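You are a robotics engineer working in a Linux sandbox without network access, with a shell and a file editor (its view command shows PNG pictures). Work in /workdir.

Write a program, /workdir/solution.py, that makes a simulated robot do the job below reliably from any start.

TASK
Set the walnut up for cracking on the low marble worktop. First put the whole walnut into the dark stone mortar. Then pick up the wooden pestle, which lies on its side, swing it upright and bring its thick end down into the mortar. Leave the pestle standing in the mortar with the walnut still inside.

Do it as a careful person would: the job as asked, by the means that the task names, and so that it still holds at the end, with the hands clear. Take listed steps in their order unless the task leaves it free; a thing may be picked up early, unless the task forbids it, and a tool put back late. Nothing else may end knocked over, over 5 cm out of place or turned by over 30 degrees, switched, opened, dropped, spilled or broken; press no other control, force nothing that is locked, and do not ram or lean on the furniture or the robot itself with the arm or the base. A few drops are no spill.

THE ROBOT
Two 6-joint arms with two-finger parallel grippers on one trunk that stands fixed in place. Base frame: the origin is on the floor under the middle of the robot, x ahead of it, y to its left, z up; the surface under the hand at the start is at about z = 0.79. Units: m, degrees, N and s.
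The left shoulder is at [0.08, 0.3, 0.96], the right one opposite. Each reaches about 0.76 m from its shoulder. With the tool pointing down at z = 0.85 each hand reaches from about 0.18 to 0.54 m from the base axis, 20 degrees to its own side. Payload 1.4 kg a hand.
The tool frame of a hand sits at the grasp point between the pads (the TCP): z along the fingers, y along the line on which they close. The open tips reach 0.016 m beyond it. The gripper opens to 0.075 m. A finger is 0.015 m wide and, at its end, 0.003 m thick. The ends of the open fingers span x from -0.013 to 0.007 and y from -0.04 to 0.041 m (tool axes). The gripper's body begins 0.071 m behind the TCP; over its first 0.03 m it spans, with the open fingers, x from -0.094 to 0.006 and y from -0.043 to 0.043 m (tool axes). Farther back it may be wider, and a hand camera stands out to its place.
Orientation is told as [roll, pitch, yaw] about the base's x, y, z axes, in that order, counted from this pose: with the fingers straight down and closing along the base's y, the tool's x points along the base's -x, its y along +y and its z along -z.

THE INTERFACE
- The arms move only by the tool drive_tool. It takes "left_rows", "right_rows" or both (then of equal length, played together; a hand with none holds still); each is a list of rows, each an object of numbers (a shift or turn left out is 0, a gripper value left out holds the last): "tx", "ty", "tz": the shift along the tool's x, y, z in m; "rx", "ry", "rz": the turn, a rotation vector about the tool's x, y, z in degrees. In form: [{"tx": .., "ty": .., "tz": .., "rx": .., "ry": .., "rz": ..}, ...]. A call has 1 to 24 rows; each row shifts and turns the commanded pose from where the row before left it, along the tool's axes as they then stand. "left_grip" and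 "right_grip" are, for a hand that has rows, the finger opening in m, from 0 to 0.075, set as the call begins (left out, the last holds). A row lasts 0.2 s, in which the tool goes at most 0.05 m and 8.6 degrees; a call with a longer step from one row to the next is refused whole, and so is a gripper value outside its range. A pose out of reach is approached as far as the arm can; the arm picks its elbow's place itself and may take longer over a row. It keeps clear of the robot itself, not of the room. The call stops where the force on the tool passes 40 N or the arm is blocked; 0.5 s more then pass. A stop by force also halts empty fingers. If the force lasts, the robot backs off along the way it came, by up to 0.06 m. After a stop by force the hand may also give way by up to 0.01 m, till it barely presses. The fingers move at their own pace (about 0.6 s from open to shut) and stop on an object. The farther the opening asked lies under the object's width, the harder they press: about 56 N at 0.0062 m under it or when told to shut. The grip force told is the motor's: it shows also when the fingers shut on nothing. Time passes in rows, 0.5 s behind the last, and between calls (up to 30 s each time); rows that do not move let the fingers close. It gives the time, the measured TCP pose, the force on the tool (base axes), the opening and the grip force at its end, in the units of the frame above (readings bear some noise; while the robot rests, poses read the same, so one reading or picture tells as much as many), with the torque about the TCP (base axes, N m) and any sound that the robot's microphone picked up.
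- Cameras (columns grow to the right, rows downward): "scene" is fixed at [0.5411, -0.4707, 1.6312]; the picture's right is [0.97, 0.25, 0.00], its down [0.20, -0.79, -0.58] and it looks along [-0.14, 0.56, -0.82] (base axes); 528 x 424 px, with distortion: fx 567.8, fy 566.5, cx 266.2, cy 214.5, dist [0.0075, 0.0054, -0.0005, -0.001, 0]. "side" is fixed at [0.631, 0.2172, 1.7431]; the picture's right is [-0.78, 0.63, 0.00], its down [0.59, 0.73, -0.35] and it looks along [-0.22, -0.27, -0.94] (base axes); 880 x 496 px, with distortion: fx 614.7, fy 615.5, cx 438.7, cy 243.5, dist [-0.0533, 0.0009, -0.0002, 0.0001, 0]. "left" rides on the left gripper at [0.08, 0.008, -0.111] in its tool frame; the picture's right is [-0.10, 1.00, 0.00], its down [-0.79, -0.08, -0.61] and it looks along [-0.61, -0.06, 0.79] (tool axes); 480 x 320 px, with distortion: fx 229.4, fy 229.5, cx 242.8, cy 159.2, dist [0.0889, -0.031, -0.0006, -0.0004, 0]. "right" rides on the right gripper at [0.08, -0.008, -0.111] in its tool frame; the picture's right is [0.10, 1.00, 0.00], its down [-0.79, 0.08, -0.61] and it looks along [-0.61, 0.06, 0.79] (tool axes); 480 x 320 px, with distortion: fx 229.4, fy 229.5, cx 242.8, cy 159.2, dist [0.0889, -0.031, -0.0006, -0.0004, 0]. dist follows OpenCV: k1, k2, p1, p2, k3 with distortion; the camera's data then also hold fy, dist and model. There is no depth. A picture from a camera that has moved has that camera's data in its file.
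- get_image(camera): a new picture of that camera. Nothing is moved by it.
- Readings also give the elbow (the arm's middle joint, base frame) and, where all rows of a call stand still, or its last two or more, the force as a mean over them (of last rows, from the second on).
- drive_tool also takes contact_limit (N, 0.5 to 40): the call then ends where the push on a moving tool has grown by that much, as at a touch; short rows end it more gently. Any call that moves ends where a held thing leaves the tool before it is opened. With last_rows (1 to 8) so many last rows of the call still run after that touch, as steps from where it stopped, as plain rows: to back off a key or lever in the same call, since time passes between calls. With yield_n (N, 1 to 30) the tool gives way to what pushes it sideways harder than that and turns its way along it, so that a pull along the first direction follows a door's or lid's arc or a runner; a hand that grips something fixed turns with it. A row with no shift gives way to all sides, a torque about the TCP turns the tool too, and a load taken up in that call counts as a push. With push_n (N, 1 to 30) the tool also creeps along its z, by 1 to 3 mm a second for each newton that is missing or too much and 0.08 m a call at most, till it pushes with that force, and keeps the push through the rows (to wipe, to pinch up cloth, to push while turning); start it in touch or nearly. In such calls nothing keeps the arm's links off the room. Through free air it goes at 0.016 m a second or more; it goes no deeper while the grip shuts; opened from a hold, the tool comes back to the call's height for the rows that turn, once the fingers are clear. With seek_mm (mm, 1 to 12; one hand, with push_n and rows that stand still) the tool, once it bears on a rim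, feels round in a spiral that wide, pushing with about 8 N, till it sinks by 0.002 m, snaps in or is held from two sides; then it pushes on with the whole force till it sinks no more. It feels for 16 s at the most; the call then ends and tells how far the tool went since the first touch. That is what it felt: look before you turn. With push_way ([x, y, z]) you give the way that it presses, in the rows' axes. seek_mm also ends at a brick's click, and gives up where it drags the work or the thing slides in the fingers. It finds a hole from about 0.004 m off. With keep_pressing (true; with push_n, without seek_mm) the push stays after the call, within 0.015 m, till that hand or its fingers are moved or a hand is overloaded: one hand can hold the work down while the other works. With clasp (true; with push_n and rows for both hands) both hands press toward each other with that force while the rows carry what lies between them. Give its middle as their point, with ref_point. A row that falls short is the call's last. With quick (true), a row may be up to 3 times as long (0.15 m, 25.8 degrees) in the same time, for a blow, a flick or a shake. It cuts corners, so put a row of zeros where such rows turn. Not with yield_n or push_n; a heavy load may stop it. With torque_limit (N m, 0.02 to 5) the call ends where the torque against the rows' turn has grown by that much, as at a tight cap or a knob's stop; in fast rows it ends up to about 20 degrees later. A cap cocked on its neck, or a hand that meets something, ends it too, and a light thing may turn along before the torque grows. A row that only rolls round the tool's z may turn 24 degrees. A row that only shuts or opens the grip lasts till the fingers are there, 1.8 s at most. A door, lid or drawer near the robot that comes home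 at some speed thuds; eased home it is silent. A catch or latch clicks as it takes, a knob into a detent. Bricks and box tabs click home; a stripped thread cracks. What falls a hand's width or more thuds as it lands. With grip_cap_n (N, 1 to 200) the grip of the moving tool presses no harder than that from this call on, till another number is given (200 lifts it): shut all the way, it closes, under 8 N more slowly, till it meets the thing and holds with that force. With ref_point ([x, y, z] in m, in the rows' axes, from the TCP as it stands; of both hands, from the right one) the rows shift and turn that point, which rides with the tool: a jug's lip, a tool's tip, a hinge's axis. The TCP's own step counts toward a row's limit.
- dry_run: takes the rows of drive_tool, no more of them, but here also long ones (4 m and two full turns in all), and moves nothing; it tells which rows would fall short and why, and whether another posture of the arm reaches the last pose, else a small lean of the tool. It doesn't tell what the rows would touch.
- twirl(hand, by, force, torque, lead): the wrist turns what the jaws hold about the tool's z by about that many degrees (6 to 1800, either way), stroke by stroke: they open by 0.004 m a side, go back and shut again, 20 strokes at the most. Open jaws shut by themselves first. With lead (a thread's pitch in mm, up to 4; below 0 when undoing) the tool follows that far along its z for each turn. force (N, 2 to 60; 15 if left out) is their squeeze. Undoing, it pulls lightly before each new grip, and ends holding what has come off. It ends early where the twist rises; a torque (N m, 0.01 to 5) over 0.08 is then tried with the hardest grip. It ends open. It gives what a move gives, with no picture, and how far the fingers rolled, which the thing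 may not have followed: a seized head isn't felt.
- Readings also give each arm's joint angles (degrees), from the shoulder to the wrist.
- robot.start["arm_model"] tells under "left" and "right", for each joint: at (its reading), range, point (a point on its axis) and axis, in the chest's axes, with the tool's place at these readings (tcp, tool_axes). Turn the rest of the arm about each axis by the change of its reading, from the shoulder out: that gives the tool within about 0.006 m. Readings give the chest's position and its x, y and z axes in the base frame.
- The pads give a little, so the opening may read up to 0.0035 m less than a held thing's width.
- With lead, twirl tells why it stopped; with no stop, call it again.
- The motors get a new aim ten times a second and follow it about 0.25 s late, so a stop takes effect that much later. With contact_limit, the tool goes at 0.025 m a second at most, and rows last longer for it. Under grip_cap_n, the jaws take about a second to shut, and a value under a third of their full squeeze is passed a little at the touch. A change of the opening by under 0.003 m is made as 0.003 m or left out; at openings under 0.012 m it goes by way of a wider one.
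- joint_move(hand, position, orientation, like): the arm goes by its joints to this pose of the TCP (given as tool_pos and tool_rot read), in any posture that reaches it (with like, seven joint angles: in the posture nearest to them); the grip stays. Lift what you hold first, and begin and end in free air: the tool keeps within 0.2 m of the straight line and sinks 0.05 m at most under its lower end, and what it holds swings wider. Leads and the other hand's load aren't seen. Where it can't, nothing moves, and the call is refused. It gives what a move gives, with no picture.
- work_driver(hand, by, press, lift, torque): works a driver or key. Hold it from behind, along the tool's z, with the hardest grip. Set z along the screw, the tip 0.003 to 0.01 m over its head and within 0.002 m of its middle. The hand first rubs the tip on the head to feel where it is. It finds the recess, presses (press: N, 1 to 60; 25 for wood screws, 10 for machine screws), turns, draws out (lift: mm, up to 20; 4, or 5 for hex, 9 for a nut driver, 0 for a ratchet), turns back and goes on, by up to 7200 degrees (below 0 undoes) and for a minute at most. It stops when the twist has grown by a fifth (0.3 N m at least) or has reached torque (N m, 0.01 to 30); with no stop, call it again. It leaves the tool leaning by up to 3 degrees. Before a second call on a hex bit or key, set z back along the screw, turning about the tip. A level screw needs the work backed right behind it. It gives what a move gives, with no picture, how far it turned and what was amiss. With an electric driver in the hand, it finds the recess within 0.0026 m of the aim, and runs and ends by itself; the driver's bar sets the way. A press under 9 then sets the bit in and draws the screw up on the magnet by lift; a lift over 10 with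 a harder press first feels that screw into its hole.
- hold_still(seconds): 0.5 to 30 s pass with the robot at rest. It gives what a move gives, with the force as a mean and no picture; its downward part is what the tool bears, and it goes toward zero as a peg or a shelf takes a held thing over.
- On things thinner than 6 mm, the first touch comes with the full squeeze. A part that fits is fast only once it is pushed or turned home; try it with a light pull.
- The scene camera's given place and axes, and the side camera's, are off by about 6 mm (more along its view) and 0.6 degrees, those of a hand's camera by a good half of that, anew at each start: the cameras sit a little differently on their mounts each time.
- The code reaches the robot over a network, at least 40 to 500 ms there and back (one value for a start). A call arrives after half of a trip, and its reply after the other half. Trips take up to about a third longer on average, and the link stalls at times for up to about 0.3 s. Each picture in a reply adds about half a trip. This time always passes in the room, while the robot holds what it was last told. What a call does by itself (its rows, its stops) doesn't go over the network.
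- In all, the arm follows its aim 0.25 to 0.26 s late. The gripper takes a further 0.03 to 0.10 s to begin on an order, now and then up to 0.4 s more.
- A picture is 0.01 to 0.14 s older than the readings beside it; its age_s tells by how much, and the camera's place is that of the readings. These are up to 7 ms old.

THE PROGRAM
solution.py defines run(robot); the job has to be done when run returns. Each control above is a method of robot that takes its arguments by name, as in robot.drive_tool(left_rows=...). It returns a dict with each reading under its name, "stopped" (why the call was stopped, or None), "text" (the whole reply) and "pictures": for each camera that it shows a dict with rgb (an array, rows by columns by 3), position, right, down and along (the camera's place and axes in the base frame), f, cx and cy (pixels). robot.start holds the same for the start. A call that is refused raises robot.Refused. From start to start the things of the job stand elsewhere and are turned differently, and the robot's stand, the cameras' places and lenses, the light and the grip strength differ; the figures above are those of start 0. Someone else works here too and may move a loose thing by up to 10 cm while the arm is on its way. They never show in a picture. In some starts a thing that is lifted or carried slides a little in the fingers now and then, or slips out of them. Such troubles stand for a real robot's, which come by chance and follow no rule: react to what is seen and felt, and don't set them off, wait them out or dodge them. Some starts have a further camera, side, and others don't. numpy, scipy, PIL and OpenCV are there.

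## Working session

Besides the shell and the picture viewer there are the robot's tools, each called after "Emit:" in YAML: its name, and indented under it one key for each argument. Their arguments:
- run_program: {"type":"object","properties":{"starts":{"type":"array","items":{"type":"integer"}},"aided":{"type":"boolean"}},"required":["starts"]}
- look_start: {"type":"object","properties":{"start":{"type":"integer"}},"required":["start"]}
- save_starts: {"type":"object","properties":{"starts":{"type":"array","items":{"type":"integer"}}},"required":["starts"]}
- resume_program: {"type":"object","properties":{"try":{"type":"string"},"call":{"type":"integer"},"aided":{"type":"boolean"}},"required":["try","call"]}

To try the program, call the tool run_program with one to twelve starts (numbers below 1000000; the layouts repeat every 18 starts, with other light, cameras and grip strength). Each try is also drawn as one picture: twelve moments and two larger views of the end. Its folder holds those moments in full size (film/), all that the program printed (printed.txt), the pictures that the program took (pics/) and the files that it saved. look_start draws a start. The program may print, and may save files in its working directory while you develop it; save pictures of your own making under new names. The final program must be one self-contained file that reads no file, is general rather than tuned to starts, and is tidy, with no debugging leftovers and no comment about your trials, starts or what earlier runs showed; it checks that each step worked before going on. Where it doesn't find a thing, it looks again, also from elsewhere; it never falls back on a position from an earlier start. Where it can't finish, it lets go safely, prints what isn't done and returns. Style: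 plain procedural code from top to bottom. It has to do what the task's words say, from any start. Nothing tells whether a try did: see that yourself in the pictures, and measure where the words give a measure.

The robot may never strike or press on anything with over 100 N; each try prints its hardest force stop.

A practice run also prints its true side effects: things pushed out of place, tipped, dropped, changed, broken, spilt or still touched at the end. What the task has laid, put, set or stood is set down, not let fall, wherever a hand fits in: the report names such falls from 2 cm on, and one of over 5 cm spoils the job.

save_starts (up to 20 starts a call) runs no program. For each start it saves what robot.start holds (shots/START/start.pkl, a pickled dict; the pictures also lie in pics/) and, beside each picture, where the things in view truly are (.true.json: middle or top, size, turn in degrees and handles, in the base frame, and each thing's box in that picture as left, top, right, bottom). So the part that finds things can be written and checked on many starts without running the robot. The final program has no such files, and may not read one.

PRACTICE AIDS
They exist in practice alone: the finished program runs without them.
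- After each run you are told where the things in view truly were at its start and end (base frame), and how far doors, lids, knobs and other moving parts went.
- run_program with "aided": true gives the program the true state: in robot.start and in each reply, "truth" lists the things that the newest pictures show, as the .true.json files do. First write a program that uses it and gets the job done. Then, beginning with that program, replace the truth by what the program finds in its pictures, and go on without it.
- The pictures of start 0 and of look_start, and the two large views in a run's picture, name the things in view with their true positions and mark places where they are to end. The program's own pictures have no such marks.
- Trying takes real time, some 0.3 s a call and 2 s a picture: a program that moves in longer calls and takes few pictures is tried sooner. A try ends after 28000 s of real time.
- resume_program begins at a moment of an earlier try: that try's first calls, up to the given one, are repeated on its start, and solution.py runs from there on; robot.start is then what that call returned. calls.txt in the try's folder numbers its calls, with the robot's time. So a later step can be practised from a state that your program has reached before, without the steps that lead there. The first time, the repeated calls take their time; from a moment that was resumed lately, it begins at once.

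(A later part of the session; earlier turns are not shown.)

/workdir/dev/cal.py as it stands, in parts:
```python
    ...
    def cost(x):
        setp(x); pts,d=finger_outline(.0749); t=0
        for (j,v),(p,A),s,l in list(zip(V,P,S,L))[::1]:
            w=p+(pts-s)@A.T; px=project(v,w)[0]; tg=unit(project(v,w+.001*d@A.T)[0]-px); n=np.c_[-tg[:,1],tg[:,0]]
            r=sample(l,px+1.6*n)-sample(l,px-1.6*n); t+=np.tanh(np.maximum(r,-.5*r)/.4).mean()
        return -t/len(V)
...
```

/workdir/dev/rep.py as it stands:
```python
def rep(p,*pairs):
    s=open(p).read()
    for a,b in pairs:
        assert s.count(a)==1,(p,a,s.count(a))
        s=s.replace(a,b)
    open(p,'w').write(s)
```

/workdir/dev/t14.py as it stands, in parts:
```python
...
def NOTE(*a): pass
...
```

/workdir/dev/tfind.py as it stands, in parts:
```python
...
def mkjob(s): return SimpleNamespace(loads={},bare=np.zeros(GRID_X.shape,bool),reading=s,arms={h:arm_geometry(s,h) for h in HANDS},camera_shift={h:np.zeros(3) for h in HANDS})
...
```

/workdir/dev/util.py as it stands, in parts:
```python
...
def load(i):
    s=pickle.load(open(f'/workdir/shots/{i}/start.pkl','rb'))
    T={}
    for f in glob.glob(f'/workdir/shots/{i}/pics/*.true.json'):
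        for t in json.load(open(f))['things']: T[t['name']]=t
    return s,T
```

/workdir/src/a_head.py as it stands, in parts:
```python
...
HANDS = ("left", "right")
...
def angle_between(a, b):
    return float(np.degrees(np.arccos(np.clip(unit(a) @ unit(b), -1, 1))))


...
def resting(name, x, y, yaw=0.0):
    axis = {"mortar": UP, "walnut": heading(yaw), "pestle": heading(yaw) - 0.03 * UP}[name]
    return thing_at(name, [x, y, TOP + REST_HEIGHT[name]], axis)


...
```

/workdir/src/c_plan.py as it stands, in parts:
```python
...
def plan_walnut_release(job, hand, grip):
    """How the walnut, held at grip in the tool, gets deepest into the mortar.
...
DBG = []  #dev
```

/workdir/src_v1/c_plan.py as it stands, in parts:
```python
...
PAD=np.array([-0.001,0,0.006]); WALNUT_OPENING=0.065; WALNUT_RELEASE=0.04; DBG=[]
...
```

```bash
cd /workdir; cat src/c_plan.py src/d_move.py
```

```text
# ---------------------------------------------------------------- choosing poses

NO_GRASP = (-np.inf, None, None)


def room_around(job, points, ignore=(), worktop=True):
    """Distance from points to the worktop, its surroundings and the things on it."""
    x, y, z = np.moveaxis(points, -1, 0)
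    room = np.minimum(np.maximum(0.41 - y, z - TOP - 0.13), np.minimum(0.95 - x, np.maximum(x - 0.13, z - 1.0)))
    if worktop:
        room = np.minimum(room, z - TOP)
    for name, thing in job.things.items():
        if name in ignore:
            continue
        if name == "mortar":
            room = np.minimum(room, mortar_distance(thing, points))
        elif name == "pestle":
            room = np.minimum(room, pestle_distance(thing, points))
        else:
            room = np.minimum(room, np.linalg.norm(points - thing.middle, axis=-1) - MIDDLE["walnut"])
    return room


def hand_room(job, hand, pos, axes, gap, ignore=(), tips_may_touch=False):
    """The least room that the hand and its arm have in each of these poses."""
    points, radii = hand_balls(hand, gap)
    placed = pos[..., None, :] + points @ np.swapaxes(axes, -1, -2)
    room = room_around(job, placed, ignore, worktop=False) - radii
    above = placed[..., 2] - TOP - radii
    room = np.minimum(room, np.where(tips_may_touch & (points[:, 2] > -0.035), 1.0, above)).min(-1)
    _, _, links, link_radii = forward(job.arms[hand], inverse(job.arms[hand], pos, axes)[0])
    room = np.minimum(room, (room_around(job, links[..., 7:, :], ignore) - link_radii[7:]).min(-1))
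    idle, idle_radii = robot_balls(job, other(hand))
    mine = np.concatenate([links, placed[..., ::3, :]], -2)
    apart = cKDTree(idle).query(mine)
    return np.minimum(room, (apart[0] - idle_radii[apart[1]] - np.r_[link_radii, radii[::3]]).min(-1) - 0.015)


def in_sight(job, pos, axes, point):
    """Whether the hand's camera sees a point past the mortar, in each of these poses."""
    if "mortar" not in job.things:
        return np.ones(pos.shape[:-1], bool)
    line = np.linspace(pos + axes @ EYE, point, 25)
    return mortar_distance(job.things["mortar"], line).min(0) > 0.012


def spare_reach(job, hand, pos, axes):
    return inverse(job.arms[hand], pos, axes)[1]


def bearing(job, hand, point):
    x, y = (point - job.arms[hand].base)[:2]
    return np.degrees(np.arctan2(y, x))


def raised(job, hand, pos, axes, height):
    """Poses lifted by the shoulder alone, which keeps them within reach."""
    joints = inverse(job.arms[hand], pos, axes)[0]
    joints[..., 1] -= np.degrees(height / np.linalg.norm(pos - job.arms[hand].base, axis=-1))
    return forward(job.arms[hand], joints)[:2]


def plan_view(job, hand, point, distance, slant=(0, 90)):
    """A pose above the mortar's height from which the hand's camera sees this point, its view so far off the vertical."""
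    steep = slant[1] < 45
    swing, pitch, far, roll, side = combinations((-30, -15, 0, 15, 30), range(0, 71, 5), distance + np.array([0, 0.03, 0.06, 0.1]),
                                                 (0, -60, 60, -105, 105) if steep else (0,), (0, -0.45, 0.45) if steep else (0,))
    axes = aim(bearing(job, hand, point) + swing, pitch, roll)
    ray = np.einsum("nij,nj->ni", axes, unit(np.c_[np.full_like(side, -0.38), side, np.full_like(side, 0.92)]))
    pos = point - far[:, None] * ray - axes @ EYE
    cost = pitch + np.abs(swing) + np.abs(roll) / 2 + 20 * np.abs(side) + 300 * far
    cost += 200 * (point[2] < TOP + 0.02) * ~in_sight(job, pos, axes, point)
    off_vertical = np.degrees(np.arccos(-ray[:, 2]))
    good = (spare_reach(job, hand, pos, axes) > 6) & (pos[:, 2] > RIM + 0.03) & (off_vertical >= slant[0]) & (off_vertical < slant[1])
    pos, axes, cost = pos[good], axes[good], cost[good]
    good = hand_room(job, hand, pos, axes, OPEN) > (0.06 if other(hand) in job.loads else 0.025)
    if not good.any():
        raise Trouble("the %s hand finds no place to look from" % hand)
    best = np.where(good, cost, np.inf).argmin()
    return pos[best], axes[best]


def grasp_position(point, axes):
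    """Where the tool goes to take this point of a thing between its pads, the tips clear of the worktop."""
    tips = np.array(finger_section(0.015, 0.05, 1) + finger_section(0.015, 0.05, -1))
    pos = point - axes @ PAD
    lowest = pos[..., 2] + (tips @ np.swapaxes(axes, -1, -2))[..., 2].min(-1)
    short = np.maximum(point[..., 2] - 0.0125 - lowest, 0) * (point[..., 2] < TOP + 0.04)
    return pos - (short / np.maximum(-axes[..., 2, 2], 0.5))[..., None] * axes[..., 2]


def approach_way(axes):
    """The way along which the open hand backs off from a grasp: rearwards and up, between its fingers' planes."""
    return unit(UP - axes[..., 1] * axes[..., 2:, 1] - axes[..., 2])


def rate_grasps(job, hand, name, points, axes):
    """Score grasps by their reach and their room on the way in; those that are not possible get minus infinity."""
    pos = grasp_position(points, axes)
    spare, room, seen = np.inf, np.inf, 0.0
    for back in (0.0, 0.025, 0.05):
        there = pos + back * approach_way(axes)
        seen += in_sight(job, there, axes, points) / 3
        spare = np.minimum(spare, spare_reach(job, hand, there, axes))
        room = np.minimum(room, hand_room(job, hand, there, axes, OPENING[name], ignore=(name,), tips_may_touch=True))
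    score = np.minimum(spare, 12) / 12 + np.minimum(room, 0.025) / 0.012 + seen - 1
    return np.where((spare > 3) & (room > 0.004), score, -np.inf)


def plan_walnut_grasp(job, hand):
    """The best grasp of the walnut, as (score, place on the walnut, tool axes)."""
    walnut = job.things["walnut"]
    swing, pitch, roll = combinations(range(-90, 91, 15), range(0, 61, 5), range(-90, 91, 15))
    axes = aim(bearing(job, hand, walnut.middle) + swing, pitch, roll)
    axes = axes[(np.abs(axes[:, 2, 1]) < 0.14) & (axes[:, 2, 0] < 0.3)]
    score = rate_grasps(job, hand, "walnut", walnut.middle, axes)
    twist = np.abs(inverse(job.arms[hand], walnut.middle, axes)[0][:, 4:]).sum(-1)
    score -= 2.0 * (1 + axes[:, 2, 2]) + 3 * np.abs(axes[:, 2, 1]) + twist / 300 + 0.2 * np.abs(axes[:, :, 1] @ walnut.axis)
    return score.max(), MIDDLE["walnut"], axes[score.argmax()]


def plan_walnut_release(job, hand, grip):
    """How the walnut, held at grip in the tool, gets deepest into the mortar.

    Gives its height there, and the tool's place over the rim, its place at the end and its axes.
    """
    mortar = job.things["mortar"]
    azimuth = bearing(job, hand, mortar.middle)
    pitch, ahead, height = combinations(range(15, 86, 5), np.arange(-0.025, 0.021, 0.005), np.arange(FLOOR + 0.02, RIM + 0.025, 0.004))
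    axes = aim(azimuth, pitch)
    walnut = np.c_[np.tile(mortar.middle[:2], (len(pitch), 1)), height] + ahead[:, None] * heading(azimuth)
    pos, way = walnut - axes @ grip, approach_way(axes)
    over = pos + way * ((RIM + 0.04 - height) / way[:, 2])[:, None]
    room = hand_room(job, hand, pos, axes, 0.042)
    spare = np.minimum(spare_reach(job, hand, pos, axes), spare_reach(job, hand, over, axes))
    good = (mortar_distance(mortar, walnut) > 0.021) & (spare > 3) & (room > 0.0065)
    best = np.where(good, height - 0.7 * np.minimum(room, 0.014) + 0.2 * np.abs(ahead), np.inf).argmin()
    DBG[:] = [float(x) for x in (pitch[best], ahead[best].round(3), room[best].round(3))]  #dev
    return height[best] if good.any() else np.inf, over[best], pos[best], axes[best]


def holding(load, foot, axis, fingers):
    """Tool poses that hold a load with its lower end at foot and along axis, the fingers pointing as near as may be."""
    ahead = unit(UP - load.axis * load.axis[2])
    own = np.stack([load.axis, ahead, np.cross(load.axis, ahead)], -1)
    fingers = unit(fingers - axis * (fingers * axis).sum(-1, keepdims=True))
    axis = np.broadcast_to(axis, fingers.shape)
    axes = np.stack([axis, fingers, np.cross(axis, fingers)], -1) @ own.T
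    return foot - axes @ along_axis(load, 0.0), axes


def pestle_in_hand(place, tilt):
    """The pestle in tool axes, held at this place with the fingers tilted towards its thin end."""
    axis = leaning(90.0 - tilt, heading(180.0))
    return thing_at("pestle", PAD - (place - MIDDLE["pestle"]) * axis, axis)


def stand_pose(job, load, azimuth, side, stage):
    """The tool's pose at a stage of the pestle's way in, the fingers towards azimuth and the foot towards side."""
    offset, height, lean = stage
    foot = np.r_[job.things["mortar"].middle[:2], FLOOR + height] + offset * heading(side)
    return holding(load, foot, leaning(lean, heading(side)), heading(azimuth))


def plan_stand(job, hand, load, avoid=np.zeros(3)):
    """How best to stand the held pestle in the mortar, its foot away from avoid: (score, azimuth, side)."""
    towards = bearing(job, hand, job.things["mortar"].middle)
    swing, side = combinations(range(-60, 61, 15), range(-180, 180, 30))
    poses = [stand_pose(job, load, towards + swing, towards + side, stage) for stage in (OVER, AT_WALL, DOWN, LEANED)]
    pos, axes = poses[-1]
    spare, room = np.inf, np.inf
    for pos, axes in poses + [(pos + 0.06 * approach_way(axes), axes)]:
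        spare = np.minimum(spare, spare_reach(job, hand, pos, axes))
        room = np.minimum(room, hand_room(job, hand, pos, axes, 0.05, ignore=("pestle", "walnut")))
    score = np.minimum(spare, 20) / 16 + np.minimum(room, 0.025) / 0.012 - np.abs(swing) / 150 - heading(towards + side) @ avoid
    score = np.where((spare > 3) & (room > 0.004), score + 0.2 * np.abs(heading(side - swing)[:, 1]), -np.inf)
    best = score.argmax()
    DBG[:] = [float(x) for x in (swing[best], side[best], spare[best].round(), room[best].round(3))]  #dev
    return score[best], towards + swing[best], towards + side[best]


def pestle_grasps(job, hand, places):
    """The possible grasps of the pestle, the best first, as (score, place on the pestle, tool axes)."""
    pestle = job.things["pestle"]
    if pestle.axis[2] > 0.4:
        place, tilt, swing = combinations(places, range(-30, 31, 10), range(-60, 61, 20))
        fingers = heading(bearing(job, hand, pestle.middle) + swing)
        axes = np.array([holding(pestle_in_hand(*hold), pestle.middle, pestle.axis, way)[1] for *hold, way in zip(place, tilt, fingers)])
    else:
        place, flip, tilt = combinations(places, (0, 180), range(-10, 51, 5))
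        axes = aim(np.degrees(np.arctan2(pestle.axis[1], pestle.axis[0])) + flip, tilt)
    score = rate_grasps(job, hand, "pestle", along_axis(pestle, place), axes) - np.abs(tilt) / 60
    return [(score[k], place[k], axes[k]) for k in np.argsort(-score) if score[k] > -np.inf]


def plan_fetch(job, hand):
    """The best grasp for merely moving the pestle, near its middle if that can be had."""
    for places in ((0.09, 0.1, 0.115), (0.07, 0.14, 0.16), (0.05, 0.175)):
        grasps = pestle_grasps(job, hand, places)
        if grasps:
            return grasps[0]
    return NO_GRASP


def plan_pestle_grasp(job, hand):
    """The grasp from which the pestle is best stood in the mortar, as (score, place on the pestle, tool axes)."""
    pestle, best = job.things["pestle"], NO_GRASP
    for score, place, axes in pestle_grasps(job, hand, (0.14, 0.16) if pestle.in_mortar else (WAIST, 0.14))[:16]:
        load = in_tool(pestle, grasp_position(along_axis(pestle, place), axes), axes)
        score += plan_stand(job, hand, load)[0] - 15 * (place - WAIST)
        if score > best[0]:
            best = (score, place, axes)
    return best


def plan_rest(job, hand, load, taker):
    """The tool's pose for laying its load on bare worktop, where the taker can grasp it from straight above."""
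    x, y, yaw = combinations(np.arange(0.42, 0.59, 0.02), np.arange(-0.22, 0.35, 0.02), range(-180, 180, 15))
    place = WAIST if load.name == "pestle" else MIDDLE["walnut"]
    point = np.c_[x, y, np.full_like(x, TOP + 0.0155)]
    axis = unit(heading(yaw) - 0.03 * UP)
    line = point[:, None] + (np.linspace(0, 2 * MIDDLE[load.name], 8) - place)[:, None] * axis[:, None]
    pos, axes = holding(load, line[:, 0], axis, -UP)
    good = (line[..., 0].min(1) > 0.40) & (room_around(job, line, worktop=False).min(1) > 0.05)
    good &= (spare_reach(job, hand, pos, axes) > 3) & (spare_reach(job, taker, point, aim(yaw, 20)) > 3)
    point, yaw, line, pos, axes = point[good], yaw[good], line[good], pos[good], axes[good]
    bare = cv2.blur(job.bare.astype(np.float32), (21, 21))
    cells = (line[..., 1::-1] - [GRID_Y[0, 0], GRID_X[0, 0]]) / CELL
    again = np.max([rate_grasps(job, taker, load.name, point, aim(yaw, tilt)) - (tilt + 5) / 20 for tilt in (-5, 3, 20)], 0)
    here, here_axes = tool_pose(job, hand)
    score = rate_grasps(job, hand, load.name, pos + axes @ PAD + 0.012 * UP, axes) + again + 2 * sample(bare, cells).min(1)
    score -= 2 * np.linalg.norm(pos - here, axis=-1) + 0.3 * (1 - axes[:, :, 1] @ here_axes[:, 1])
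    if not np.isfinite(score).any():
        raise Trouble("there is no free place for the %s" % load.name)
    best = score.argmax()
    DBG[:] = [point[best].round(2).tolist(), float(yaw[best]), again[best].round(2), sample(bare, cells).min(1)[best].round(2)]  #dev
    return pos[best], axes[best]
DBG = []  #dev


# ---------------------------------------------------------------- moving

def rows_through(pos, axes, poses, step, swing):
    """Rows that lead the tool from a pose through the given poses."""
    rows = []
    for next_pos, next_axes in poses:
        rotation = Rotation.from_matrix(axes.T @ next_axes).as_rotvec(degrees=True)
        count = int(max(1, np.ceil(np.linalg.norm(next_pos - pos) / step), np.ceil(np.linalg.norm(rotation) / swing)))
        for _ in range(count):
            values = np.r_[axes.T @ (next_pos - pos) / count, rotation / count]
            rows.append(dict(zip(("tx", "ty", "tz", "rx", "ry", "rz"), map(float, values))))
            axes = axes @ Rotation.from_rotvec(rotation / count, degrees=True).as_matrix()
        pos = next_pos
    return rows


def drive(job, hand, rows, **options):
    """Play rows with one hand, and check that nothing stopped it and that it still has its load."""
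    for first in range(0, len(rows), 24):
        job.reading = job.robot.drive_tool(**{hand + "_rows": rows[first:first + 24]}, **options)
        TRACE(job, hand, rows[first:first + 24], options)  #dev
        stopped = job.reading["stopped"]
        if stopped and hand in job.loads:
            job.reading = job.robot.drive_tool(**{hand + "_rows": [{}] * 6, hand + "_grip": 0.0}, grip_cap_n=GRIP)
            TRACE(job, hand, [], {})  #dev
        if hand in job.loads and finger_gap(job, hand) < 0.012:
            raise Trouble("the %s slipped out of the %s hand" % (job.loads.pop(hand).name, hand))
        if stopped:
            raise Trouble("the %s hand was stopped (%s)" % (hand, stopped))


def move(job, hand, pos, axes, step=0.01):
    """Move the tool straight to a pose."""
    drive(job, hand, rows_through(*tool_pose(job, hand), [(pos, axes)], step, 4.0))


def settle(job, hand, pos, axes, within):
    """Make up for what the soft joints have left undone of a move in free air."""
    for _ in range(2):
        here, here_axes = tool_pose(job, hand)
        if np.linalg.norm(here - pos) > within or Rotation.from_matrix(here_axes.T @ axes).magnitude() > 0.05:
            move(job, hand, pos, axes)


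def press_down(job, hand, rows, shift=np.zeros(3)):
    """Sink until the load bears lightly on something, and slide it by shift meanwhile."""
    pos, axes = tool_pose(job, hand)
    slide = rows_through(pos, axes, [(pos + shift, axes)], 0.0015, 1.0)
    drive(job, hand, slide + [{}] * (rows - len(slide)), push_n=3, push_way=list(map(float, axes.T @ -UP)))


def set_fingers(job, hand, gap, force=200):
    drive(job, hand, [{}] * 4, **{hand + "_grip": float(np.clip(gap, 0, OPEN))}, grip_cap_n=force)


def path_room(job, hand, joints):
    """At each point of a path, the room that the hand, its arm and its load have, and their height over the worktop."""
    pos, axes, _, _ = forward(job.arms[hand], joints)
    room = hand_room(job, hand, pos, axes, finger_gap(job, hand))
    points, radii = hand_balls(hand, finger_gap(job, hand))
    if hand in job.loads:
        load = job.loads[hand]
        line = along_axis(load, np.linspace(0.015, 2 * MIDDLE[load.name] - 0.015, 9))
        room = np.minimum(room, (room_around(job, pos[:, None] + line @ np.swapaxes(axes, 1, 2)) - 0.018).min(-1))
        points, radii = np.vstack([points, line]), np.r_[radii, np.full(len(line), 0.018)]
    return room, pos[:, 2] + (axes[:, 2] @ points.T - radii).min(-1) - TOP


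def travel(job, hand, pos, axes):
    """Go to a pose by way of the joints, over whatever stands between."""
    arm = job.arms[hand]
    here, here_axes = tool_pose(job, hand)
    start, goal = inverse(arm, here, here_axes)[0], inverse(arm, pos, axes)[0]
    start[1:] = np.clip(start[1:], arm.ranges[:, 0] + 2, arm.ranges[:, 1] - 2)
    end_room, end_height = path_room(job, hand, np.array([start, goal]))
    options = []
    for lifts in sorted(itertools.product((0, 4, 9, 16, 26), repeat=2), key=sum):
        corners = [start, start - [0, lifts[0], 0, 0, 0, 0], goal - [0, lifts[1], 0, 0, 0, 0], goal]
        path = [start]
        for a, b in zip(corners[:-1], corners[1:]):
            count = 4 * int(np.ceil(np.max(np.abs(b - a) / [3, 3, 4, 5, 5, 6])))
            path += [a + (b - a) * (k + 1) / count for k in range(count)]
        places, turns, _, _ = forward(arm, np.array(path))
        room, height = path_room(job, hand, np.array(path))
        away = np.linalg.norm(places[:, None] - [here, pos], axis=-1)
        tight = np.max(np.minimum((end_room + 0.15 * away).min(1), 0.03) - 0.004 - room)
        low = np.max(np.minimum((end_height + 0.4 * away).min(1), RIM + 0.015 - TOP) - 0.01 - height)
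        options.append((max(tight, 0) + 0.2 * max(low, 0), tight, list(zip(places[4::4], turns[4::4]))))
        if options[-1][0] == 0:
            break
    _, tight, poses = min(options, key=lambda option: option[0])
    NOTE("  travel", len(options), round(tight, 3), end_room.round(3))  #dev
    if tight > 0.02:
        raise Trouble("there is no free way for the %s hand" % hand)
    drive(job, hand, rows_through(here, here_axes, poses, 0.045, 8.0))
    settle(job, hand, pos, axes, within=0.012)


def park(job, hand):
    """Take a hand out of the way and out of the cameras' view of the work."""
    pos, axes = job.homes[hand]
    if np.linalg.norm(tool_pose(job, hand)[0] - pos) > 0.1:
        travel(job, hand, *raised(job, hand, pos, axes, 0.06))
```

```bash
cd /workdir; cat src/e_steps.py
```

```text
# ---------------------------------------------------------------- finding the things

def fixed_views(job):
    return [look(job, camera) for camera in job.robot.start["pictures"] if camera not in HANDS]


def find_on_worktop(views, name, cover, least):
    """Find a resting thing in several views; it keeps where each camera saw it."""
    fits = {}
    for view in views:
        as_seen = [fit_resting(view, thing, 0.025) for thing in cover if not thing.in_mortar]
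        fits[view.camera] = find_in_view(view, name, cover=cover + as_seen)
    fits = {camera: fit for camera, fit in fits.items() if fit is not None and certainty(fit) > least}
    for camera, fit in fits.items(): SHOW(camera, fit)  #dev
    if not fits:
        return None
    best = max(fits.values(), key=certainty)
    fits = {camera: fit for camera, fit in fits.items() if np.linalg.norm(fit.middle - best.middle) < 0.04}
    x, y, _ = np.average([fit.middle for fit in fits.values()], 0, [certainty(fit) for fit in fits.values()])
    thing = resting(name, x, y, np.degrees(np.arctan2(best.axis[1], best.axis[0])))
    thing.sightings = fits
    return thing


def find_thing(job, views, name, least):
    """Find a thing on the worktop or in the mortar."""
    if name == "mortar":
        return find_on_worktop(views, name, [], least)
    mortar = job.things["mortar"]
    if name == "pestle":
        lying = find_on_worktop(views, name, [mortar], least)
        for view in views if lying else ():
            fit = lying.sightings.get(view.camera)
            if fit and fit.seen > 0.75 and not (covered(view, [fit]) & covered(view, [mortar], 21)).any():
                return lying
        return find_pestle_in_mortar(aligned(views, mortar), mortar) or lying
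    cover = [job.things["pestle"]] if "pestle" in job.things else []
    inside = [find_walnut_in_mortar(view, mortar, cover) for view in aligned(views, mortar)]
    inside = [walnut for walnut in inside if walnut is not None]
    for walnut in inside: NOTE("inside", (walnut.middle - mortar.middle).round(3), round(walnut.quality, 2), round(walnut.seen, 2))  #dev
    if not inside:
        return find_on_worktop(views, name, [mortar] + cover, least)
    walnut = thing_at(name, np.average([fit.middle for fit in inside], 0, [fit.seen for fit in inside]), heading(0.0))
    walnut.in_mortar = True
    return walnut


def held_things(job):
    return [in_room(load, *tool_pose(job, hand)) for hand, load in job.loads.items()]


def look_from(job, hand, point, slant):
    """Bring a hand's camera to look at a point, and note where it shows the mortar; gives no view if it can't get there."""
    try:
        travel(job, hand, *plan_view(job, hand, point, 0.3, slant))
    except Trouble as trouble:
        print("Cannot look from there: %s." % trouble)
        return []
    view = look(job, hand)
    if "mortar" in job.things:
        view.mortar = find_in_view(view, "mortar", job.things["mortar"].middle, 0.06, held_things(job))
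        SHOW("from hand", view.mortar)  #dev
    return [view]


def look_across_mortar(job, hand):
    """A view from the side of what stands in the mortar or hangs over it."""
    return look_from(job, hand, np.r_[job.things["mortar"].middle[:2], RIM], (55, 75))


def locate(job, views, name):
    """Find a thing in these views, or else from other places, one after another."""
    places = [(np.array([x, y, TOP]), (0, 90)) for x, y in LOOKOUTS]
    if name != "mortar":
        places.insert(0, (np.r_[job.things["mortar"].middle[:2], FLOOR], (0, 28)))
    thing = find_thing(job, views, name, 0.3)
    while thing is None:
        if not places:
            raise Lost("the %s is not to be found" % name)
        point, slant = places.pop(0)
        hand = other(*job.loads) if job.loads else "left" if point[1] > 0 else "right"
        thing = find_thing(job, look_from(job, hand, point, slant) + fixed_views(job), name, 0.25)
        park(job, hand)
    job.things[name] = thing
    SHOW("located %s" % thing.in_mortar, thing)  #dev


def inspect(job, hand, name, distance):
    """Correct a thing's place by the hand's camera from nearby; tells whether it is still there.

    What is in the mortar is corrected along with the mortar.
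    """
    if job.things[name].in_mortar:
        name = "mortar"
    thing = job.things[name]
    travel(job, hand, *plan_view(job, hand, thing.middle + (0.05 * UP if name == "mortar" else 0), distance))
    fit = find_in_view(look(job, hand), name, thing.middle, 0.14)
    SHOW("close", fit)  #dev
    if fit is None or np.linalg.norm(fit.middle - thing.middle) > 0.04:
        return False
    if name == "mortar":
        shift, thing.sightings[hand] = (fit.middle - thing.middle) * [1, 1, 0], fit
        for moved in [thing] + [inside for inside in job.things.values() if inside.in_mortar]:
            moved.middle = moved.middle + shift
    else:
        job.things[name] = fit
    return True


def mortar_in_place(job, views):
    """Whether the views that show the mortar show it where they last did."""
    sightings, verdicts = job.things["mortar"].sightings, []
    for view in views:
        if view.camera in sightings:
            fit = fit_resting(view, sightings[view.camera], 0.01, held_things(job))
            SHOW("still? %s %.3f" % (view.camera, np.linalg.norm(fit.middle - sightings[view.camera].middle)), fit)  #dev
            if fit.seen > (0.25 if view.camera in HANDS else 0.4):
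                verdicts.append(fit.quality > 0.5 and np.linalg.norm(fit.middle - sightings[view.camera].middle) < 0.012)
    return any(verdicts) or not verdicts


# ---------------------------------------------------------------- taking and laying down

def turn_of(thing):
    """The turn about the vertical that a grasp has to follow."""
    return turn(UP, np.degrees(np.arctan2(thing.axis[1], thing.axis[0])) if thing.name == "pestle" else 0.0)


def follow(job, hand, name, first):
    """Correct a lying thing's place by the hand's camera on the way to it; tells whether it is still there."""
    before = job.things[name]
    if not in_sight(job, *tool_pose(job, hand), before.middle):
        return True
    view = look(job, hand)
    fit = fit_resting(view, before, 0.012)
    if name == "pestle" and not first:      # from so near its ends may not show, and the fit may slide along it
        spread = turn_of(before) @ np.diag([0.0007, 0.02, 0.002])
        steady = fit_outline([view], before, spread, np.diag([0.5, 0.5, 10]), 0.008, pivot=view.pivot)
        NOTE("loose %.2f steady %.2f" % (fit.quality, steady.quality))  #dev
        if fit.quality < steady.quality + 0.15 or np.linalg.norm(fit.middle - before.middle) > 0.015:
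            fit = steady
    SHOW("follow", fit)  #dev
    there = fit.filled > 0.55 and np.linalg.norm(fit.middle - before.middle) < 0.025
    if there and fit.quality > 0.45:
        job.things[name] = fit
    return there


def see_load(job, hand):
    """Find by the hand's camera how its load lies between the fingers."""
    pos, axes = tool_pose(job, hand)
    load, view = job.loads[hand], look(job, hand)
    if load.name == "walnut":
        fit = fit_outline([view], in_room(load, pos, axes), axes @ np.diag([0.006, 0.001, 0.006]), np.diag([20, 20, 20]), 0.01)
        fit.axis = axes @ load.axis
    else:
        guesses = [thing_at(load.name, PAD + swing @ (load.middle - PAD), swing @ load.axis)
                   for swing in (turn([0, 1, 0], degrees) for degrees in (0, -15, -30))]
        fits = [fit_outline([view], in_room(guess, pos, axes), axes @ np.diag([0.004, 0.001, 0.003]), axes @ np.diag([0.01, 5, 1]), 0.008)
                for guess in guesses]
        fit = max(fits, key=lambda fit: fit.quality + 0.1 * (fit is fits[0]))
        NOTE([(round(f.quality, 2), round(angle_between(f.axis, axes @ load.axis))) for f in fits])  #dev
    SHOW("held", fit)  #dev
    if fit.quality > 0.55:
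        job.loads[hand] = in_tool(fit, pos, axes)
    NOTE("load", load.middle.round(4), load.axis.round(3), "->", job.loads[hand].middle.round(4), job.loads[hand].axis.round(3))  #dev


def back_off(job, hand):
    """Draw the open fingers away from what lies between them."""
    pos, axes = tool_pose(job, hand)
    move(job, hand, pos + 0.065 * approach_way(axes), axes)


def take(job, hand, name, grasp):
    """Bring the open fingers round a thing, looking on the way, then grip it and lift it."""
    score, place, axes = grasp
    if score == -np.inf:
        raise Trouble("the %s hand cannot get at the %s" % (hand, name))
    lying = not job.things[name].in_mortar
    found_again = any(np.linalg.norm(job.things[name].middle - spot) < 0.02 for spot in job.missed)
    own_axes = turn_of(job.things[name]).T @ axes
    set_fingers(job, hand, OPENING[name] if lying else OPEN)
    for stage, back in enumerate((0.05, 0.022, 0.0, 0.0)):
        axes = turn_of(job.things[name]) @ own_axes
        pos = grasp_position(along_axis(job.things[name], place), axes) + back * approach_way(axes)
        if stage == 0:
            travel(job, hand, pos, axes)
            if not mortar_in_place(job, fixed_views(job)):
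                raise Trouble("the mortar has been moved")
        elif np.linalg.norm(tool_pose(job, hand)[0] - pos) > 0.006:
            move(job, hand, pos, axes, 0.008)
        else:
            continue
        if lying and not follow(job, hand, name, stage == 0) and not found_again:
            job.missed.append(job.things[name].middle)
            back_off(job, hand)
            raise Trouble("the %s is no longer where it was seen" % name)
    NOTE("target", grasp_position(along_axis(job.things[name], place), axes).round(4), tool_pose(job, hand)[0])  #dev

    set_fingers(job, hand, 0, GRIP)
    if not 0.016 < finger_gap(job, hand) < 0.04:
        set_fingers(job, hand, OPENING[name])
        back_off(job, hand)
        raise Trouble("the %s hand missed the %s" % (hand, name))
    pos, axes = tool_pose(job, hand)
    load = in_tool(job.things.pop(name), pos, axes)
    axis = load.axis if name == "pestle" else np.cross(axes[2], [0, -1, 0])
    job.loads[hand] = thing_at(name, load.middle * [1, 0, 1], axis * [1, 0, 1])
    move(job, hand, *raised(job, hand, pos, axes, 0.05))
    see_load(job, hand)


def let_go(job, hand):
    """Open the fingers, first by a little so that the load comes to rest, and back away from it."""
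    load = job.loads.pop(hand)
    job.things[load.name] = in_room(load, *tool_pose(job, hand))
    set_fingers(job, hand, finger_gap(job, hand) + 0.008)
    set_fingers(job, hand, OPENING[load.name])
    back_off(job, hand)


def lay_down(job, hand, taker):
    """Lay the hand's load on a free part of the worktop."""
    pos, axes = plan_rest(job, hand, job.loads[hand], taker)
    NOTE("rest", DBG, pos.round(4))  #dev
    travel(job, hand, pos + 0.03 * UP, axes)
    press_down(job, hand, 18)
    PEEK(job, "laid")  #dev
    if abs(tool_pose(job, hand)[0][2] - pos[2]) > 0.018:
        raise Trouble("the %s did not come down on the worktop" % job.loads[hand].name)
    let_go(job, hand)


# ---------------------------------------------------------------- the job

def put_walnut_in(job):
    """Take the walnut, lower it into the mortar as far as the hand fits, and let it go."""
    hand = min(HANDS, key=lambda h: min(plan_walnut_release(job, h, PAD)[0], 1.0) - 0.02 * plan_walnut_grasp(job, h)[0])
    if not inspect(job, hand, "walnut", 0.26):
        raise Trouble("the walnut is no longer where it was seen")
    take(job, hand, "walnut", plan_walnut_grasp(job, hand))
    for attempt in range(4):
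        if attempt:
            locate(job, fixed_views(job), "mortar")
        if not inspect(job, hand, "mortar", 0.22):
            continue
        see_load(job, hand)
        height, over, pos, axes = plan_walnut_release(job, hand, job.loads[hand].middle)
        NOTE("release", height, DBG, pos.round(4))  #dev
        if height == np.inf:
            raise Trouble("the %s hand cannot reach into the mortar" % hand)
        travel(job, hand, over, axes)
        if not mortar_in_place(job, [look(job, hand)] + fixed_views(job)):
            continue
        for share in (0.6, 0.25, 0.0):
            move(job, hand, pos + share * (over - pos), axes, 0.007)
        PEEK(job, "at release")  #dev
        if tool_pose(job, hand)[0][2] < pos[2] + 0.018:
            break
        move(job, hand, over, axes)
    else:
        raise Trouble("the walnut does not get into the mortar")
    del job.loads[hand]
    set_fingers(job, hand, finger_gap(job, hand) + 0.01)
    move(job, hand, over + 0.015 * UP, axes)


def sight_pestle(job, hand, views):
    """Correct the held pestle's pose by how the cameras show it over the mortar."""
    pos, axes = tool_pose(job, hand)
    expected = in_room(job.loads[hand], pos, axes)
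    views = aligned(views, job.things["mortar"])
    for view in views:
        view.free = np.maximum(view.free, cv2.dilate((view.brown > 0.8).astype(np.float32), np.ones((9, 9), np.uint8)))
    fits = [fit_outline(views, thing_at("pestle", expected.middle - sag * UP, expected.axis),
                        np.diag([0.012, 0.012, 0.004 * len(views)]), np.diag([4, 4, 0.01]), 0.025)
            for sag in SAGS[:2 * len(views) - 1]]
    for fit in fits: SHOW("sighted", fit)  #dev
    fit = max(fits, key=lambda fit: fit.quality * fit.seen ** 0.5, default=None)
    if fit is not None and fit.quality > 0.4 and fit.seen > 0.3:
        RELATE(job, expected, fit)  #dev
        job.loads[hand] = in_tool(fit, pos, axes)


def foot_of(job, hand):
    return along_axis(in_room(job.loads[hand], *tool_pose(job, hand)), 0.0)


def lower_pestle(job, hand, azimuth, side):
    """Lower the thick end along the mortar's wall and edge the walnut aside; gives its height over the floor."""
    for stage in (ENTERED, AT_WALL):
        move(job, hand, *stand_pose(job, job.loads[hand], azimuth, side, stage), 0.008)
    press_down(job, hand, 20)
    PEEK(job, "first touch %s" % (foot_of(job, hand) - np.r_[job.things["mortar"].middle[:2], FLOOR]).round(3))  #dev
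    for _ in range(3):
        if foot_of(job, hand)[2] < FLOOR + 0.006:
            break
        press_down(job, hand, 12, -0.005 * heading(side))
        PEEK(job, "slid %s" % (foot_of(job, hand) - np.r_[job.things["mortar"].middle[:2], FLOOR]).round(3))  #dev
    return foot_of(job, hand)[2] - FLOOR


def stand_pestle(job, hand):
    """Swing the held pestle upright, bring it down in the mortar beside the walnut, and lean it on the rim."""
    avoid = 60 * (job.things["walnut"].middle - job.things["mortar"].middle) * [1, 1, 0]
    for _ in range(5):
        score, azimuth, side = plan_stand(job, hand, job.loads[hand], avoid)
        NOTE("stand", round(score, 2), DBG, avoid.round(2))  #dev
        if score == -np.inf:
            raise Trouble("the pestle cannot be stood in the mortar as it is held")
        travel(job, hand, *stand_pose(job, job.loads[hand], azimuth, side, OVER))
        views = fixed_views(job)
        if not mortar_in_place(job, views):
            locate(job, views, "mortar")
            continue
        sight_pestle(job, hand, look_across_mortar(job, other(hand)) + views)
        settle(job, hand, *stand_pose(job, job.loads[hand], azimuth, side, OVER), within=0.012)
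        if lower_pestle(job, hand, azimuth, side) < 0.013:
            break
        pos, axes = tool_pose(job, hand)
        move(job, hand, pos + 0.1 * UP, axes)
        avoid = 1.5 * heading(side)
    else:
        raise Trouble("the pestle does not reach the mortar's floor")

    pos, axes = tool_pose(job, hand)
    foot = foot_of(job, hand)
    lean = Rotation.align_vectors([leaning(LEANED[2] - 2, heading(side))], [axes @ job.loads[hand].axis])[0].as_matrix()
    move(job, hand, foot + lean @ (pos - foot) + 0.008 * UP, lean @ axes, 0.005)
    PEEK(job, "leaned")  #dev
    let_go(job, hand)
    PEEK(job, "let go")  #dev


def put_pestle_in(job):
    """Take the pestle and stand it in the mortar; where it lies awkwardly for that, lay it down better first."""
    reach = {hand: plan_fetch(job, hand)[0] for hand in HANDS}
    stander = max(HANDS, key=lambda h: plan_stand(job, h, pestle_in_hand(WAIST, 0))[0] + max(reach[h], -3))
    hand = stander if reach[stander] > -np.inf else other(stander)
    for wanted in (5.5, 4.5, -np.inf):
        if not inspect(job, hand, "pestle", 0.27):
            raise Trouble("the pestle is no longer where it was seen")
        grasp = plan_pestle_grasp(job, hand)
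        NOTE("grasp", grasp[:2], grasp[2] is not None and angle_between(grasp[2][:, 2], -UP))  #dev
        if hand == stander and grasp[0] >= (3.0 if job.things["pestle"].axis[2] > 0.4 else wanted):
            break
        take(job, hand, "pestle", plan_fetch(job, hand))
        lay_down(job, hand, stander)
        if hand != stander:
            return
    take(job, hand, "pestle", grasp)
    stand_pestle(job, hand)
    job.pestle_set = True


def take_pestle_out(job):
    """Lay the pestle back on the worktop, to make way for the walnut."""
    hand = max(HANDS, key=lambda h: plan_fetch(job, h)[0])
    if not inspect(job, hand, "pestle", 0.27):
        raise Trouble("the pestle is no longer where it was seen")
    take(job, hand, "pestle", plan_fetch(job, hand))
    lay_down(job, hand, hand)


def clear_hands(job):
    """Set down whatever is still held, open the fingers and take both hands out of the way."""
    for hand in HANDS:
        if hand in job.loads:
            lay_down(job, hand, hand)
        if finger_gap(job, hand) < 0.012:
            set_fingers(job, hand, 0.05)
            back_off(job, hand)
        park(job, hand)


def next_step(job):
    """See how things stand and give the step that comes next; None when the job is done."""
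    views = fixed_views(job)
    TELL("survey")  #dev
    locate(job, views, "mortar")
    if not job.pestle_set:
        locate(job, views, "pestle")
    if job.pestle_set or job.things["pestle"].in_mortar:
        hand = "left" if job.things["mortar"].middle[1] > 0.1 else "right"
        views += look_across_mortar(job, hand)
        park(job, hand)
        locate(job, views, "pestle")
    pestle, walnut = job.things["pestle"], job.things.get("walnut")
    if pestle.in_mortar and walnut is not None and walnut.in_mortar:
        walnut = find_thing(job, views, "walnut", 0.5) or walnut      # the pestle may hide it
        job.things["walnut"] = walnut
    else:
        locate(job, views, "walnut")
    job.pestle_set &= pestle.in_mortar and angle_between(pestle.axis, UP) < 40
    if not job.things["walnut"].in_mortar:
        return take_pestle_out if pestle.in_mortar else put_walnut_in
    return None if job.pestle_set else put_pestle_in


def give_up(job):
    """Leave the hands empty and clear, and say what is not done."""
    try:
        clear_hands(job)
    except (Trouble, job.robot.Refused) as trouble:
        print("Setting down where the hand is, for %s." % trouble)
        for hand in list(job.loads):
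            with contextlib.suppress(Trouble, job.robot.Refused):
                for _ in range(3):
                    press_down(job, hand, 24)
                let_go(job, hand)
    if "walnut" in job.things and job.things["walnut"].in_mortar:
        print("Not done: the walnut is in the mortar, but the pestle has not been seen standing in it.")
    else:
        print("Not done: the walnut has not been seen in the mortar, and the pestle has not been stood beside it.")


def run(robot):
    job = SimpleNamespace(robot=robot, reading=robot.start, things={}, loads={}, missed=[], pestle_set=False,
                          bare=np.zeros(GRID_X.shape, bool), camera_shift={hand: np.zeros(3) for hand in HANDS},
                          arms={hand: arm_geometry(robot.start, hand) for hand in HANDS})
    job.homes = {hand: tool_pose(job, hand) for hand in HANDS}
    for hand in HANDS:
        job.camera_shift[hand] = calibrate_camera(job, make_view(job, hand, robot.start["pictures"][hand]))[0]

    for _ in range(12):
        try:
            clear_hands(job)
            step = next_step(job)
            if step is None:
                print("The walnut is in the mortar and the pestle stands in it.")
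                return
            step(job)
        except Lost as trouble:
            print("Giving up: %s." % trouble)
            break
        except (Trouble, robot.Refused) as trouble:
            print("Trying again: %s." % trouble)
            NOTE("TROUBLE", trouble)  #dev
    give_up(job)
```

```bash
cd /workdir; cat dev/dbg.py; cat dev/t12.py; cat dev/t16.py; cat dev/sum.sh; cat dev/tr.sh; cat dev/rep.py; ls runs
```

```text
import pickle
NM={'mortar':'stone mortar','walnut':'walnut','pestle':'pestle'}
LOG=[]; CALLS=[0]; TRUTH={}; LINES=[]
def NOTE(*a): LINES.append(' '.join(str(x) for x in a).replace('np.float64',''))
def _truth(r):
    tr=r.get('truth',[]); tr=tr.get('things',[]) if isinstance(tr,dict) else tr
    for t in tr: TRUTH[t['name']]=t
def TRACE(job,hand,rows,options):
    r=job.reading; CALLS[0]+=1
    NOTE('    c%d t%.0f %s n%d %s -> %s %s gap %.4f F%s %s'%(CALLS[0],r['t'],hand[0],len(rows),{k:np.round(v,3).tolist() for k,v in options.items()} or '',r[hand+'_tool_pos'],r[hand+'_tool_rot'],r[hand+'_finger_gap'],r[hand+'_ft_force'],r['stopped'] or ''),
      *[l[:160] for l in r['text'].split('\n') if 'reach' in l or 'sound' in l or 'heard' in l or 'push' in l])
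def look(job,camera):
    r=job.robot.get_image(camera=camera); CALLS[0]+=1
    _truth(r)
    LOG.append(dict(camera=camera,picture=r['pictures'][camera],reading={k:v for k,v in job.reading.items() if k not in('pictures','text')},shift=dict(job.camera_shift),truth=dict(TRUTH),things={k:(v.middle,v.axis) for k,v in job.things.items() if v is not None}))
    return make_view(job,camera,r['pictures'][camera])
def SHOW(label,fit):
    if fit is None: NOTE(label,'none #%d'%(len(LOG)-1)); return
    t=TRUTH.get(NM[fit.name]); 
    NOTE(label,'#%d'%(len(LOG)-1),fit.name,fit.middle.round(4),fit.axis.round(2),'q %.2f seen %.2f fill %.2f apart %.2f strain %.1f'%(fit.quality,fit.seen,fit.filled,fit.apart,fit.strain) if hasattr(fit,'strain') else 'q %.2f'%fit.quality, '' if t is None else 'vs truth %s'%((fit.middle-t['centre'])*1e3).round(0))
    if LOG: LOG[-1].setdefault('fits',[]).append((fit.name,fit.middle,fit.axis))
def TELL(label):
    NOTE('TRUE',label,'#%d'%(len(LOG)-1),*['%s %s y%s t%s z%s |'%(n,t['centre'],t.get('yaw'),t.get('tilt'),t.get('foot_top_z')) for n in NM for t in [TRUTH.get(NM[n])] if t])
def SAVE():
    pickle.dump(LOG,open('log.pkl','wb')); open('trace.txt','w').write('\n'.join(LINES)+'\n')
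def PEEK(job,label):
    if TRUTH: look(job,'scene'); TELL(label)
    else: NOTE(label)
def RELATE(job,expected,seen):
    m=np.r_[job.things['mortar'].middle[:2],TOP+0.058]
    if TRUTH:
        t=np.array(TRUTH['pestle']['centre'])-TRUTH['stone mortar']['centre']
        NOTE('  relative error: kin',((expected.middle-m-t)*1e3).round(),'seen',((seen.middle-m-t)*1e3).round(),'tilt kin %.1f seen %.1f true %s'%(angle_between(expected.axis,UP),angle_between(seen.axis,UP),TRUTH['pestle']['tilt']))
    else: NOTE('  seen-kin',((seen.middle-expected.middle)*1e3).round(),'tilt kin %.1f seen %.1f'%(angle_between(expected.axis,UP),angle_between(seen.axis,UP)))
_run=run
def run(robot):
    try: _run(robot)
    finally: SAVE()
if 'noside' in FLAGS:
    def fixed_views(job): return [look(job,'scene')]
if 'drop' in FLAGS:
    _drive=drive; DROP={}
    def drive(job,hand,rows,**options):
        if not DROP:
            rng=np.random.default_rng(int(abs(job.robot.start['pictures']['scene']['position'][0])*1e5)); DROP['rng']=rng
            DROP['walnut']=int(rng.integers(1,30)) if 'dropw' in FLAGS else -1
            DROP['pestle']=int(rng.integers(1,21) if rng.random()<.3 else rng.integers(24,62)) if 'dropp' in FLAGS else -1
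            NOTE('DROP plan',DROP['walnut'],DROP['pestle'])
        if hand in job.loads and not options and DROP[job.loads[hand].name]>0:
            n=job.loads[hand].name; k=DROP[n]; DROP[n]-=len(rows)
            if k<=len(rows):
                _drive(job,hand,rows[:k]); DROP[n]=-1
                for g in (0.075,0.0):
                    job.reading=job.robot.drive_tool(**{hand+'_rows':[{}]*6,hand+'_grip':g})
                NOTE('TROUBLE DROPPED',n,job.reading[hand+'_tool_pos'],job.reading[hand+'_tool_rot'],job.reading[hand+'_finger_gap'])
                return _drive(job,hand,[{}])
        _drive(job,hand,rows,**options)
import sys; sys.path.insert(0,'dev')
from tfind import *
exec(open('src/c_plan.py').read())
s,T=load(0); job=mkjob(s)
print('release height/pitch, stand score per hand over mortar places')
for y in np.arange(.14,-.29,-.07):
    row=[]
    for x in np.arange(.36,.81,.055):
        job.things={'mortar':resting('mortar',x,y)}; c=[]
        r=min(plan_walnut_release(job,h,PAD)[0] for h in HANDS)
        c=[plan_stand(job,h,pestle_in_hand(WAIST,0))[0] for h in HANDS]
        row.append('%3s %4.1f %4.1f'%('%d'%((r-.836)*1e3) if r<9 else '--',*c))
    print('y %5.2f'%y,' |'.join(row))
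import sys,glob,re; sys.path.insert(0,'dev')
from vlog import *
from multiprocessing import Pool
def one(run):
    L=open(run+'/trace.txt').read().split('\n'); V=None; out=[]
    for i,l in enumerate(L):
        m=re.match(r'held #(\d+) pestle',l)
        if not m: continue
        V=V or views(run); e,job=V[int(m.group(1))]; hand=e['camera']
        a,b=[np.array(x.split(),float) for x in re.findall(r'\[([^\]]*)\]',L[i+1])[:2]]
        load=thing_at('pestle',a,b); pos,axes=tool_pose(job,hand); view=make_view(job,hand,e['picture']); res=[]
        for d in (0,4,-4,-15,-30):
            sw=turn([0,1,0],d); g=thing_at('pestle',PAD+sw@(load.middle-PAD),sw@load.axis)
            f=fit_outline([view],in_room(g,pos,axes),axes@np.diag([.004,.001,.003]),axes@np.diag([.01,5,1]),.008)
            res.append((round(float(f.quality),2),round(angle_between(f.axis,axes@load.axis))))
        out.append((run[5:],int(m.group(1)),res))
    return out
if __name__=='__main__':
    R=sum(Pool(2).map(one,sorted(r[:-8] for r in glob.glob('runs/01[0-6]*/log.pkl'))),[])
    print(len(R))
    for r in R:
        if max(q for q,a in r[2] if a<6)<max(q for q,a in r[2]) and max(r[2])[0]>.55: print(r)
# short account of runs: troubles, stand details
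for r in "$@"; do echo "== $r"; sh dev/tr.sh $r 200 | grep "TROUBLE\|^stand \|^grasp \|^release \|relative\|seen-kin\|TRUE first\|TRUE slid\|TRUE le\|^first\|^slid\|standing?\|Traceback"| sed 's/mortar \[[^|]*| walnut \[[^|]*| pestle/pestle/; s/relative error/err/' | cut -c1-130; done
# tr.sh run [pattern-from] : trace without drive lines
grep -v "^    c\|^  travel" runs/$1/trace.txt | sed 's/ y[-0-9.]* t/ t/g; s/ z\[[^]]*\]//g' | cut -c1-${2:-190}
def rep(p,*pairs):
    s=open(p).read()
    for a,b in pairs:
        assert s.count(a)==1,(p,a,s.count(a))
        s=s.replace(a,b)
    open(p,'w').write(s)
003_start0
005_start0
005_start4
006_start0
006_start4
007_start0
008_start0
009_start0
009_start1
009_start2
010_start3
010_start5
010_start6
010_start7
010_start8
010_start9
011_start10
011_start11
011_start12
011_start13
011_start14
011_start15
011_start16
011_start17
012_start28
012_start29
012_start35
013_start18
013_start19
013_start20
013_start21
013_start22
013_start23
014_start40001
014_start40002
014_start40003
014_start40004
014_start40005
014_start40006
014_start40007
014_start40008
015_start40003
015_start40005
015_start40008
015_start40009
015_start40010
015_start40011
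015_start40012
015_start40013
016_start152008
016_start18205
016_start274113
016_start366950
016_start481237
016_start511
016_start590664
016_start702391
016_start7342
016_start845518
016_start93417
016_start967075
```

```bash
cd /workdir; cp -r src src_v4; cat > /tmp/ed1.py <<'EOF'
import sys; sys.path.insert(0,'dev')
from rep import rep
rep('src/c_plan.py',
('''    Gives its height there, and the tool's place over the rim, its place at the end and its axes.
''','''    Gives the cost of that way (the lower the better), and the tool's place over the rim, its place at the end and its axes.
'''),
('''    best = np.where(good, height - 0.7 * np.minimum(room, 0.014) + 0.2 * np.abs(ahead), np.inf).argmin()
    DBG[:] = [float(x) for x in (pitch[best], ahead[best].round(3), room[best].round(3))]  #dev
    return height[best] if good.any() else np.inf, over[best], pos[best], axes[best]
''','''    cost = np.where(good, height - 0.7 * np.minimum(room, 0.014) + 0.2 * np.abs(ahead) + 0.0015 * np.maximum(12 - spare, 0), np.inf)
    best = cost.argmin()
    DBG[:] = [float(x) for x in (height[best].round(3), pitch[best], ahead[best].round(3), room[best].round(3), spare[best].round())]  #dev
    return cost[best], over[best], pos[best], axes[best]
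'''))
rep('src/e_steps.py',
('''        height, over, pos, axes = plan_walnut_release(job, hand, job.loads[hand].middle)
        NOTE("release", height, DBG, pos.round(4))  #dev
        if height == np.inf:
''','''        cost, over, pos, axes = plan_walnut_release(job, hand, job.loads[hand].middle)
        NOTE("release", cost, DBG, pos.round(4))  #dev
        if cost == np.inf:
'''),
('''for degrees in (0, -15, -30))]''','''for degrees in (0, 4, -4, -15, -30))]'''),
('''        fit = max(fits, key=lambda fit: fit.quality + 0.1 * (fit is fits[0]))
''','''        fit = max(fits, key=lambda fit: fit.quality - 0.012 * angle_between(fit.axis, axes @ load.axis))
'''))
EOF
python3 /tmp/ed1.py
cat > dev/t17.py <<'EOF'
import sys; sys.path.insert(0,'dev')
from tfind import *
exec(open('src/c_plan.py').read())
s,T=load(0); job=mkjob(s)
print('release height over rest (mm)/spare per hand')
for y in np.arange(.14,-.29,-.07):
    row=[]
    for x in (.44,.52,.6,.68,.72,.755,.78,.8):
        job.things={'mortar':resting('mortar',x,y)}; c=[]
        for h in HANDS:
            r=plan_walnut_release(job,h,PAD)[0]
            c.append('%2d/%2d'%((DBG[0]-.836)*1e3,min(DBG[-1],99)) if r<9 else ' --  ')
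        row.append(' '.join(c))
    print('y %5.2f'%y,' | '.join(row))
EOF
python3 dev/t17.py; grep -h "^release" runs/016*/trace.txt; cat runs/016_start845518/trace.txt | grep -n "release" 
```

```text
release height over rest (mm)/spare per hand
y  0.14 28/36 32/18 | 28/27 45/13 | 32/18 61/12 | 49/13 81/14 | 57/12 85/ 9 | 65/11  --   | 73/15  --   | 77/13  --  
y  0.07 28/33 28/23 | 28/21 36/13 | 32/13 53/18 | 53/12 69/12 | 65/14 77/13 | 73/16 85/15 | 77/14  --   | 81/15  --  
y  0.00 28/28 28/28 | 32/31 32/31 | 40/11 40/11 | 61/12 61/12 | 69/13 69/13 | 77/13 77/13 | 85/12 85/12 | 85/ 4 85/ 4
y -0.07 28/24 28/33 | 36/13 28/21 | 53/18 32/13 | 69/12 53/12 | 77/13 65/14 | 85/15 73/16 |  --   77/14 |  --   81/15
y -0.14 32/18 28/36 | 45/13 28/27 | 61/12 32/18 | 81/14 49/13 | 85/ 9 57/12 |  --   65/11 |  --   73/15 |  --   77/13
y -0.21 73/77 28/37 | 73/35 28/30 | 77/17 32/12 |  --   45/18 |  --   53/16 |  --   65/12 |  --   69/13 |  --   77/14
y -0.28  --   28/38 |  --   28/31 |  --   28/15 |  --   45/12 |  --   53/13 |  --   61/13 |  --   69/13 |  --   73/12
release 0.8605 [15.0, 0.0, 0.008] [ 0.5457 -0.1745  0.873 ]
release 0.8845000000000001 [50.0, 0.02, 0.008] [ 0.6712 -0.0265  0.8878]
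release 0.8685 [15.0, 0.0, 0.008] [ 0.4572 -0.1107  0.8727]
release 0.8685 [15.0, 0.0, 0.007] [ 0.4388 -0.0339  0.8711]
release 0.8885000000000001 [50.0, 0.02, 0.009] [ 0.6727 -0.0269  0.8894]
release 0.8845000000000001 [50.0, 0.02, 0.008] [ 0.671  -0.0261  0.887 ]
release 0.8925000000000001 [55.0, 0.01, 0.008] [ 0.701  -0.0439  0.8975]
release 0.8645 [30.0, 0.015, 0.007] [ 0.6234 -0.1512  0.8722]
release 0.8605 [20.0, 0.005, 0.007] [ 0.5473 -0.1733  0.8705]
release 0.9165000000000001 [80.0, -0.015, 0.007] [0.7423 0.0317 0.9168]
release 0.9165000000000001 [80.0, -0.015, 0.008] [0.7426 0.0272 0.9178]
release 0.8765000000000001 [45.0, 0.02, 0.007] [0.6277 0.0274 0.8821]
release 0.8845000000000001 [50.0, 0.02, 0.007] [ 0.6708 -0.0282  0.8865]
35:release 0.9165000000000001 [80.0, -0.015, 0.007] [0.7423 0.0317 0.9168]
44:at release
55:release 0.9165000000000001 [80.0, -0.015, 0.008] [0.7426 0.0272 0.9178]
64:at release
```

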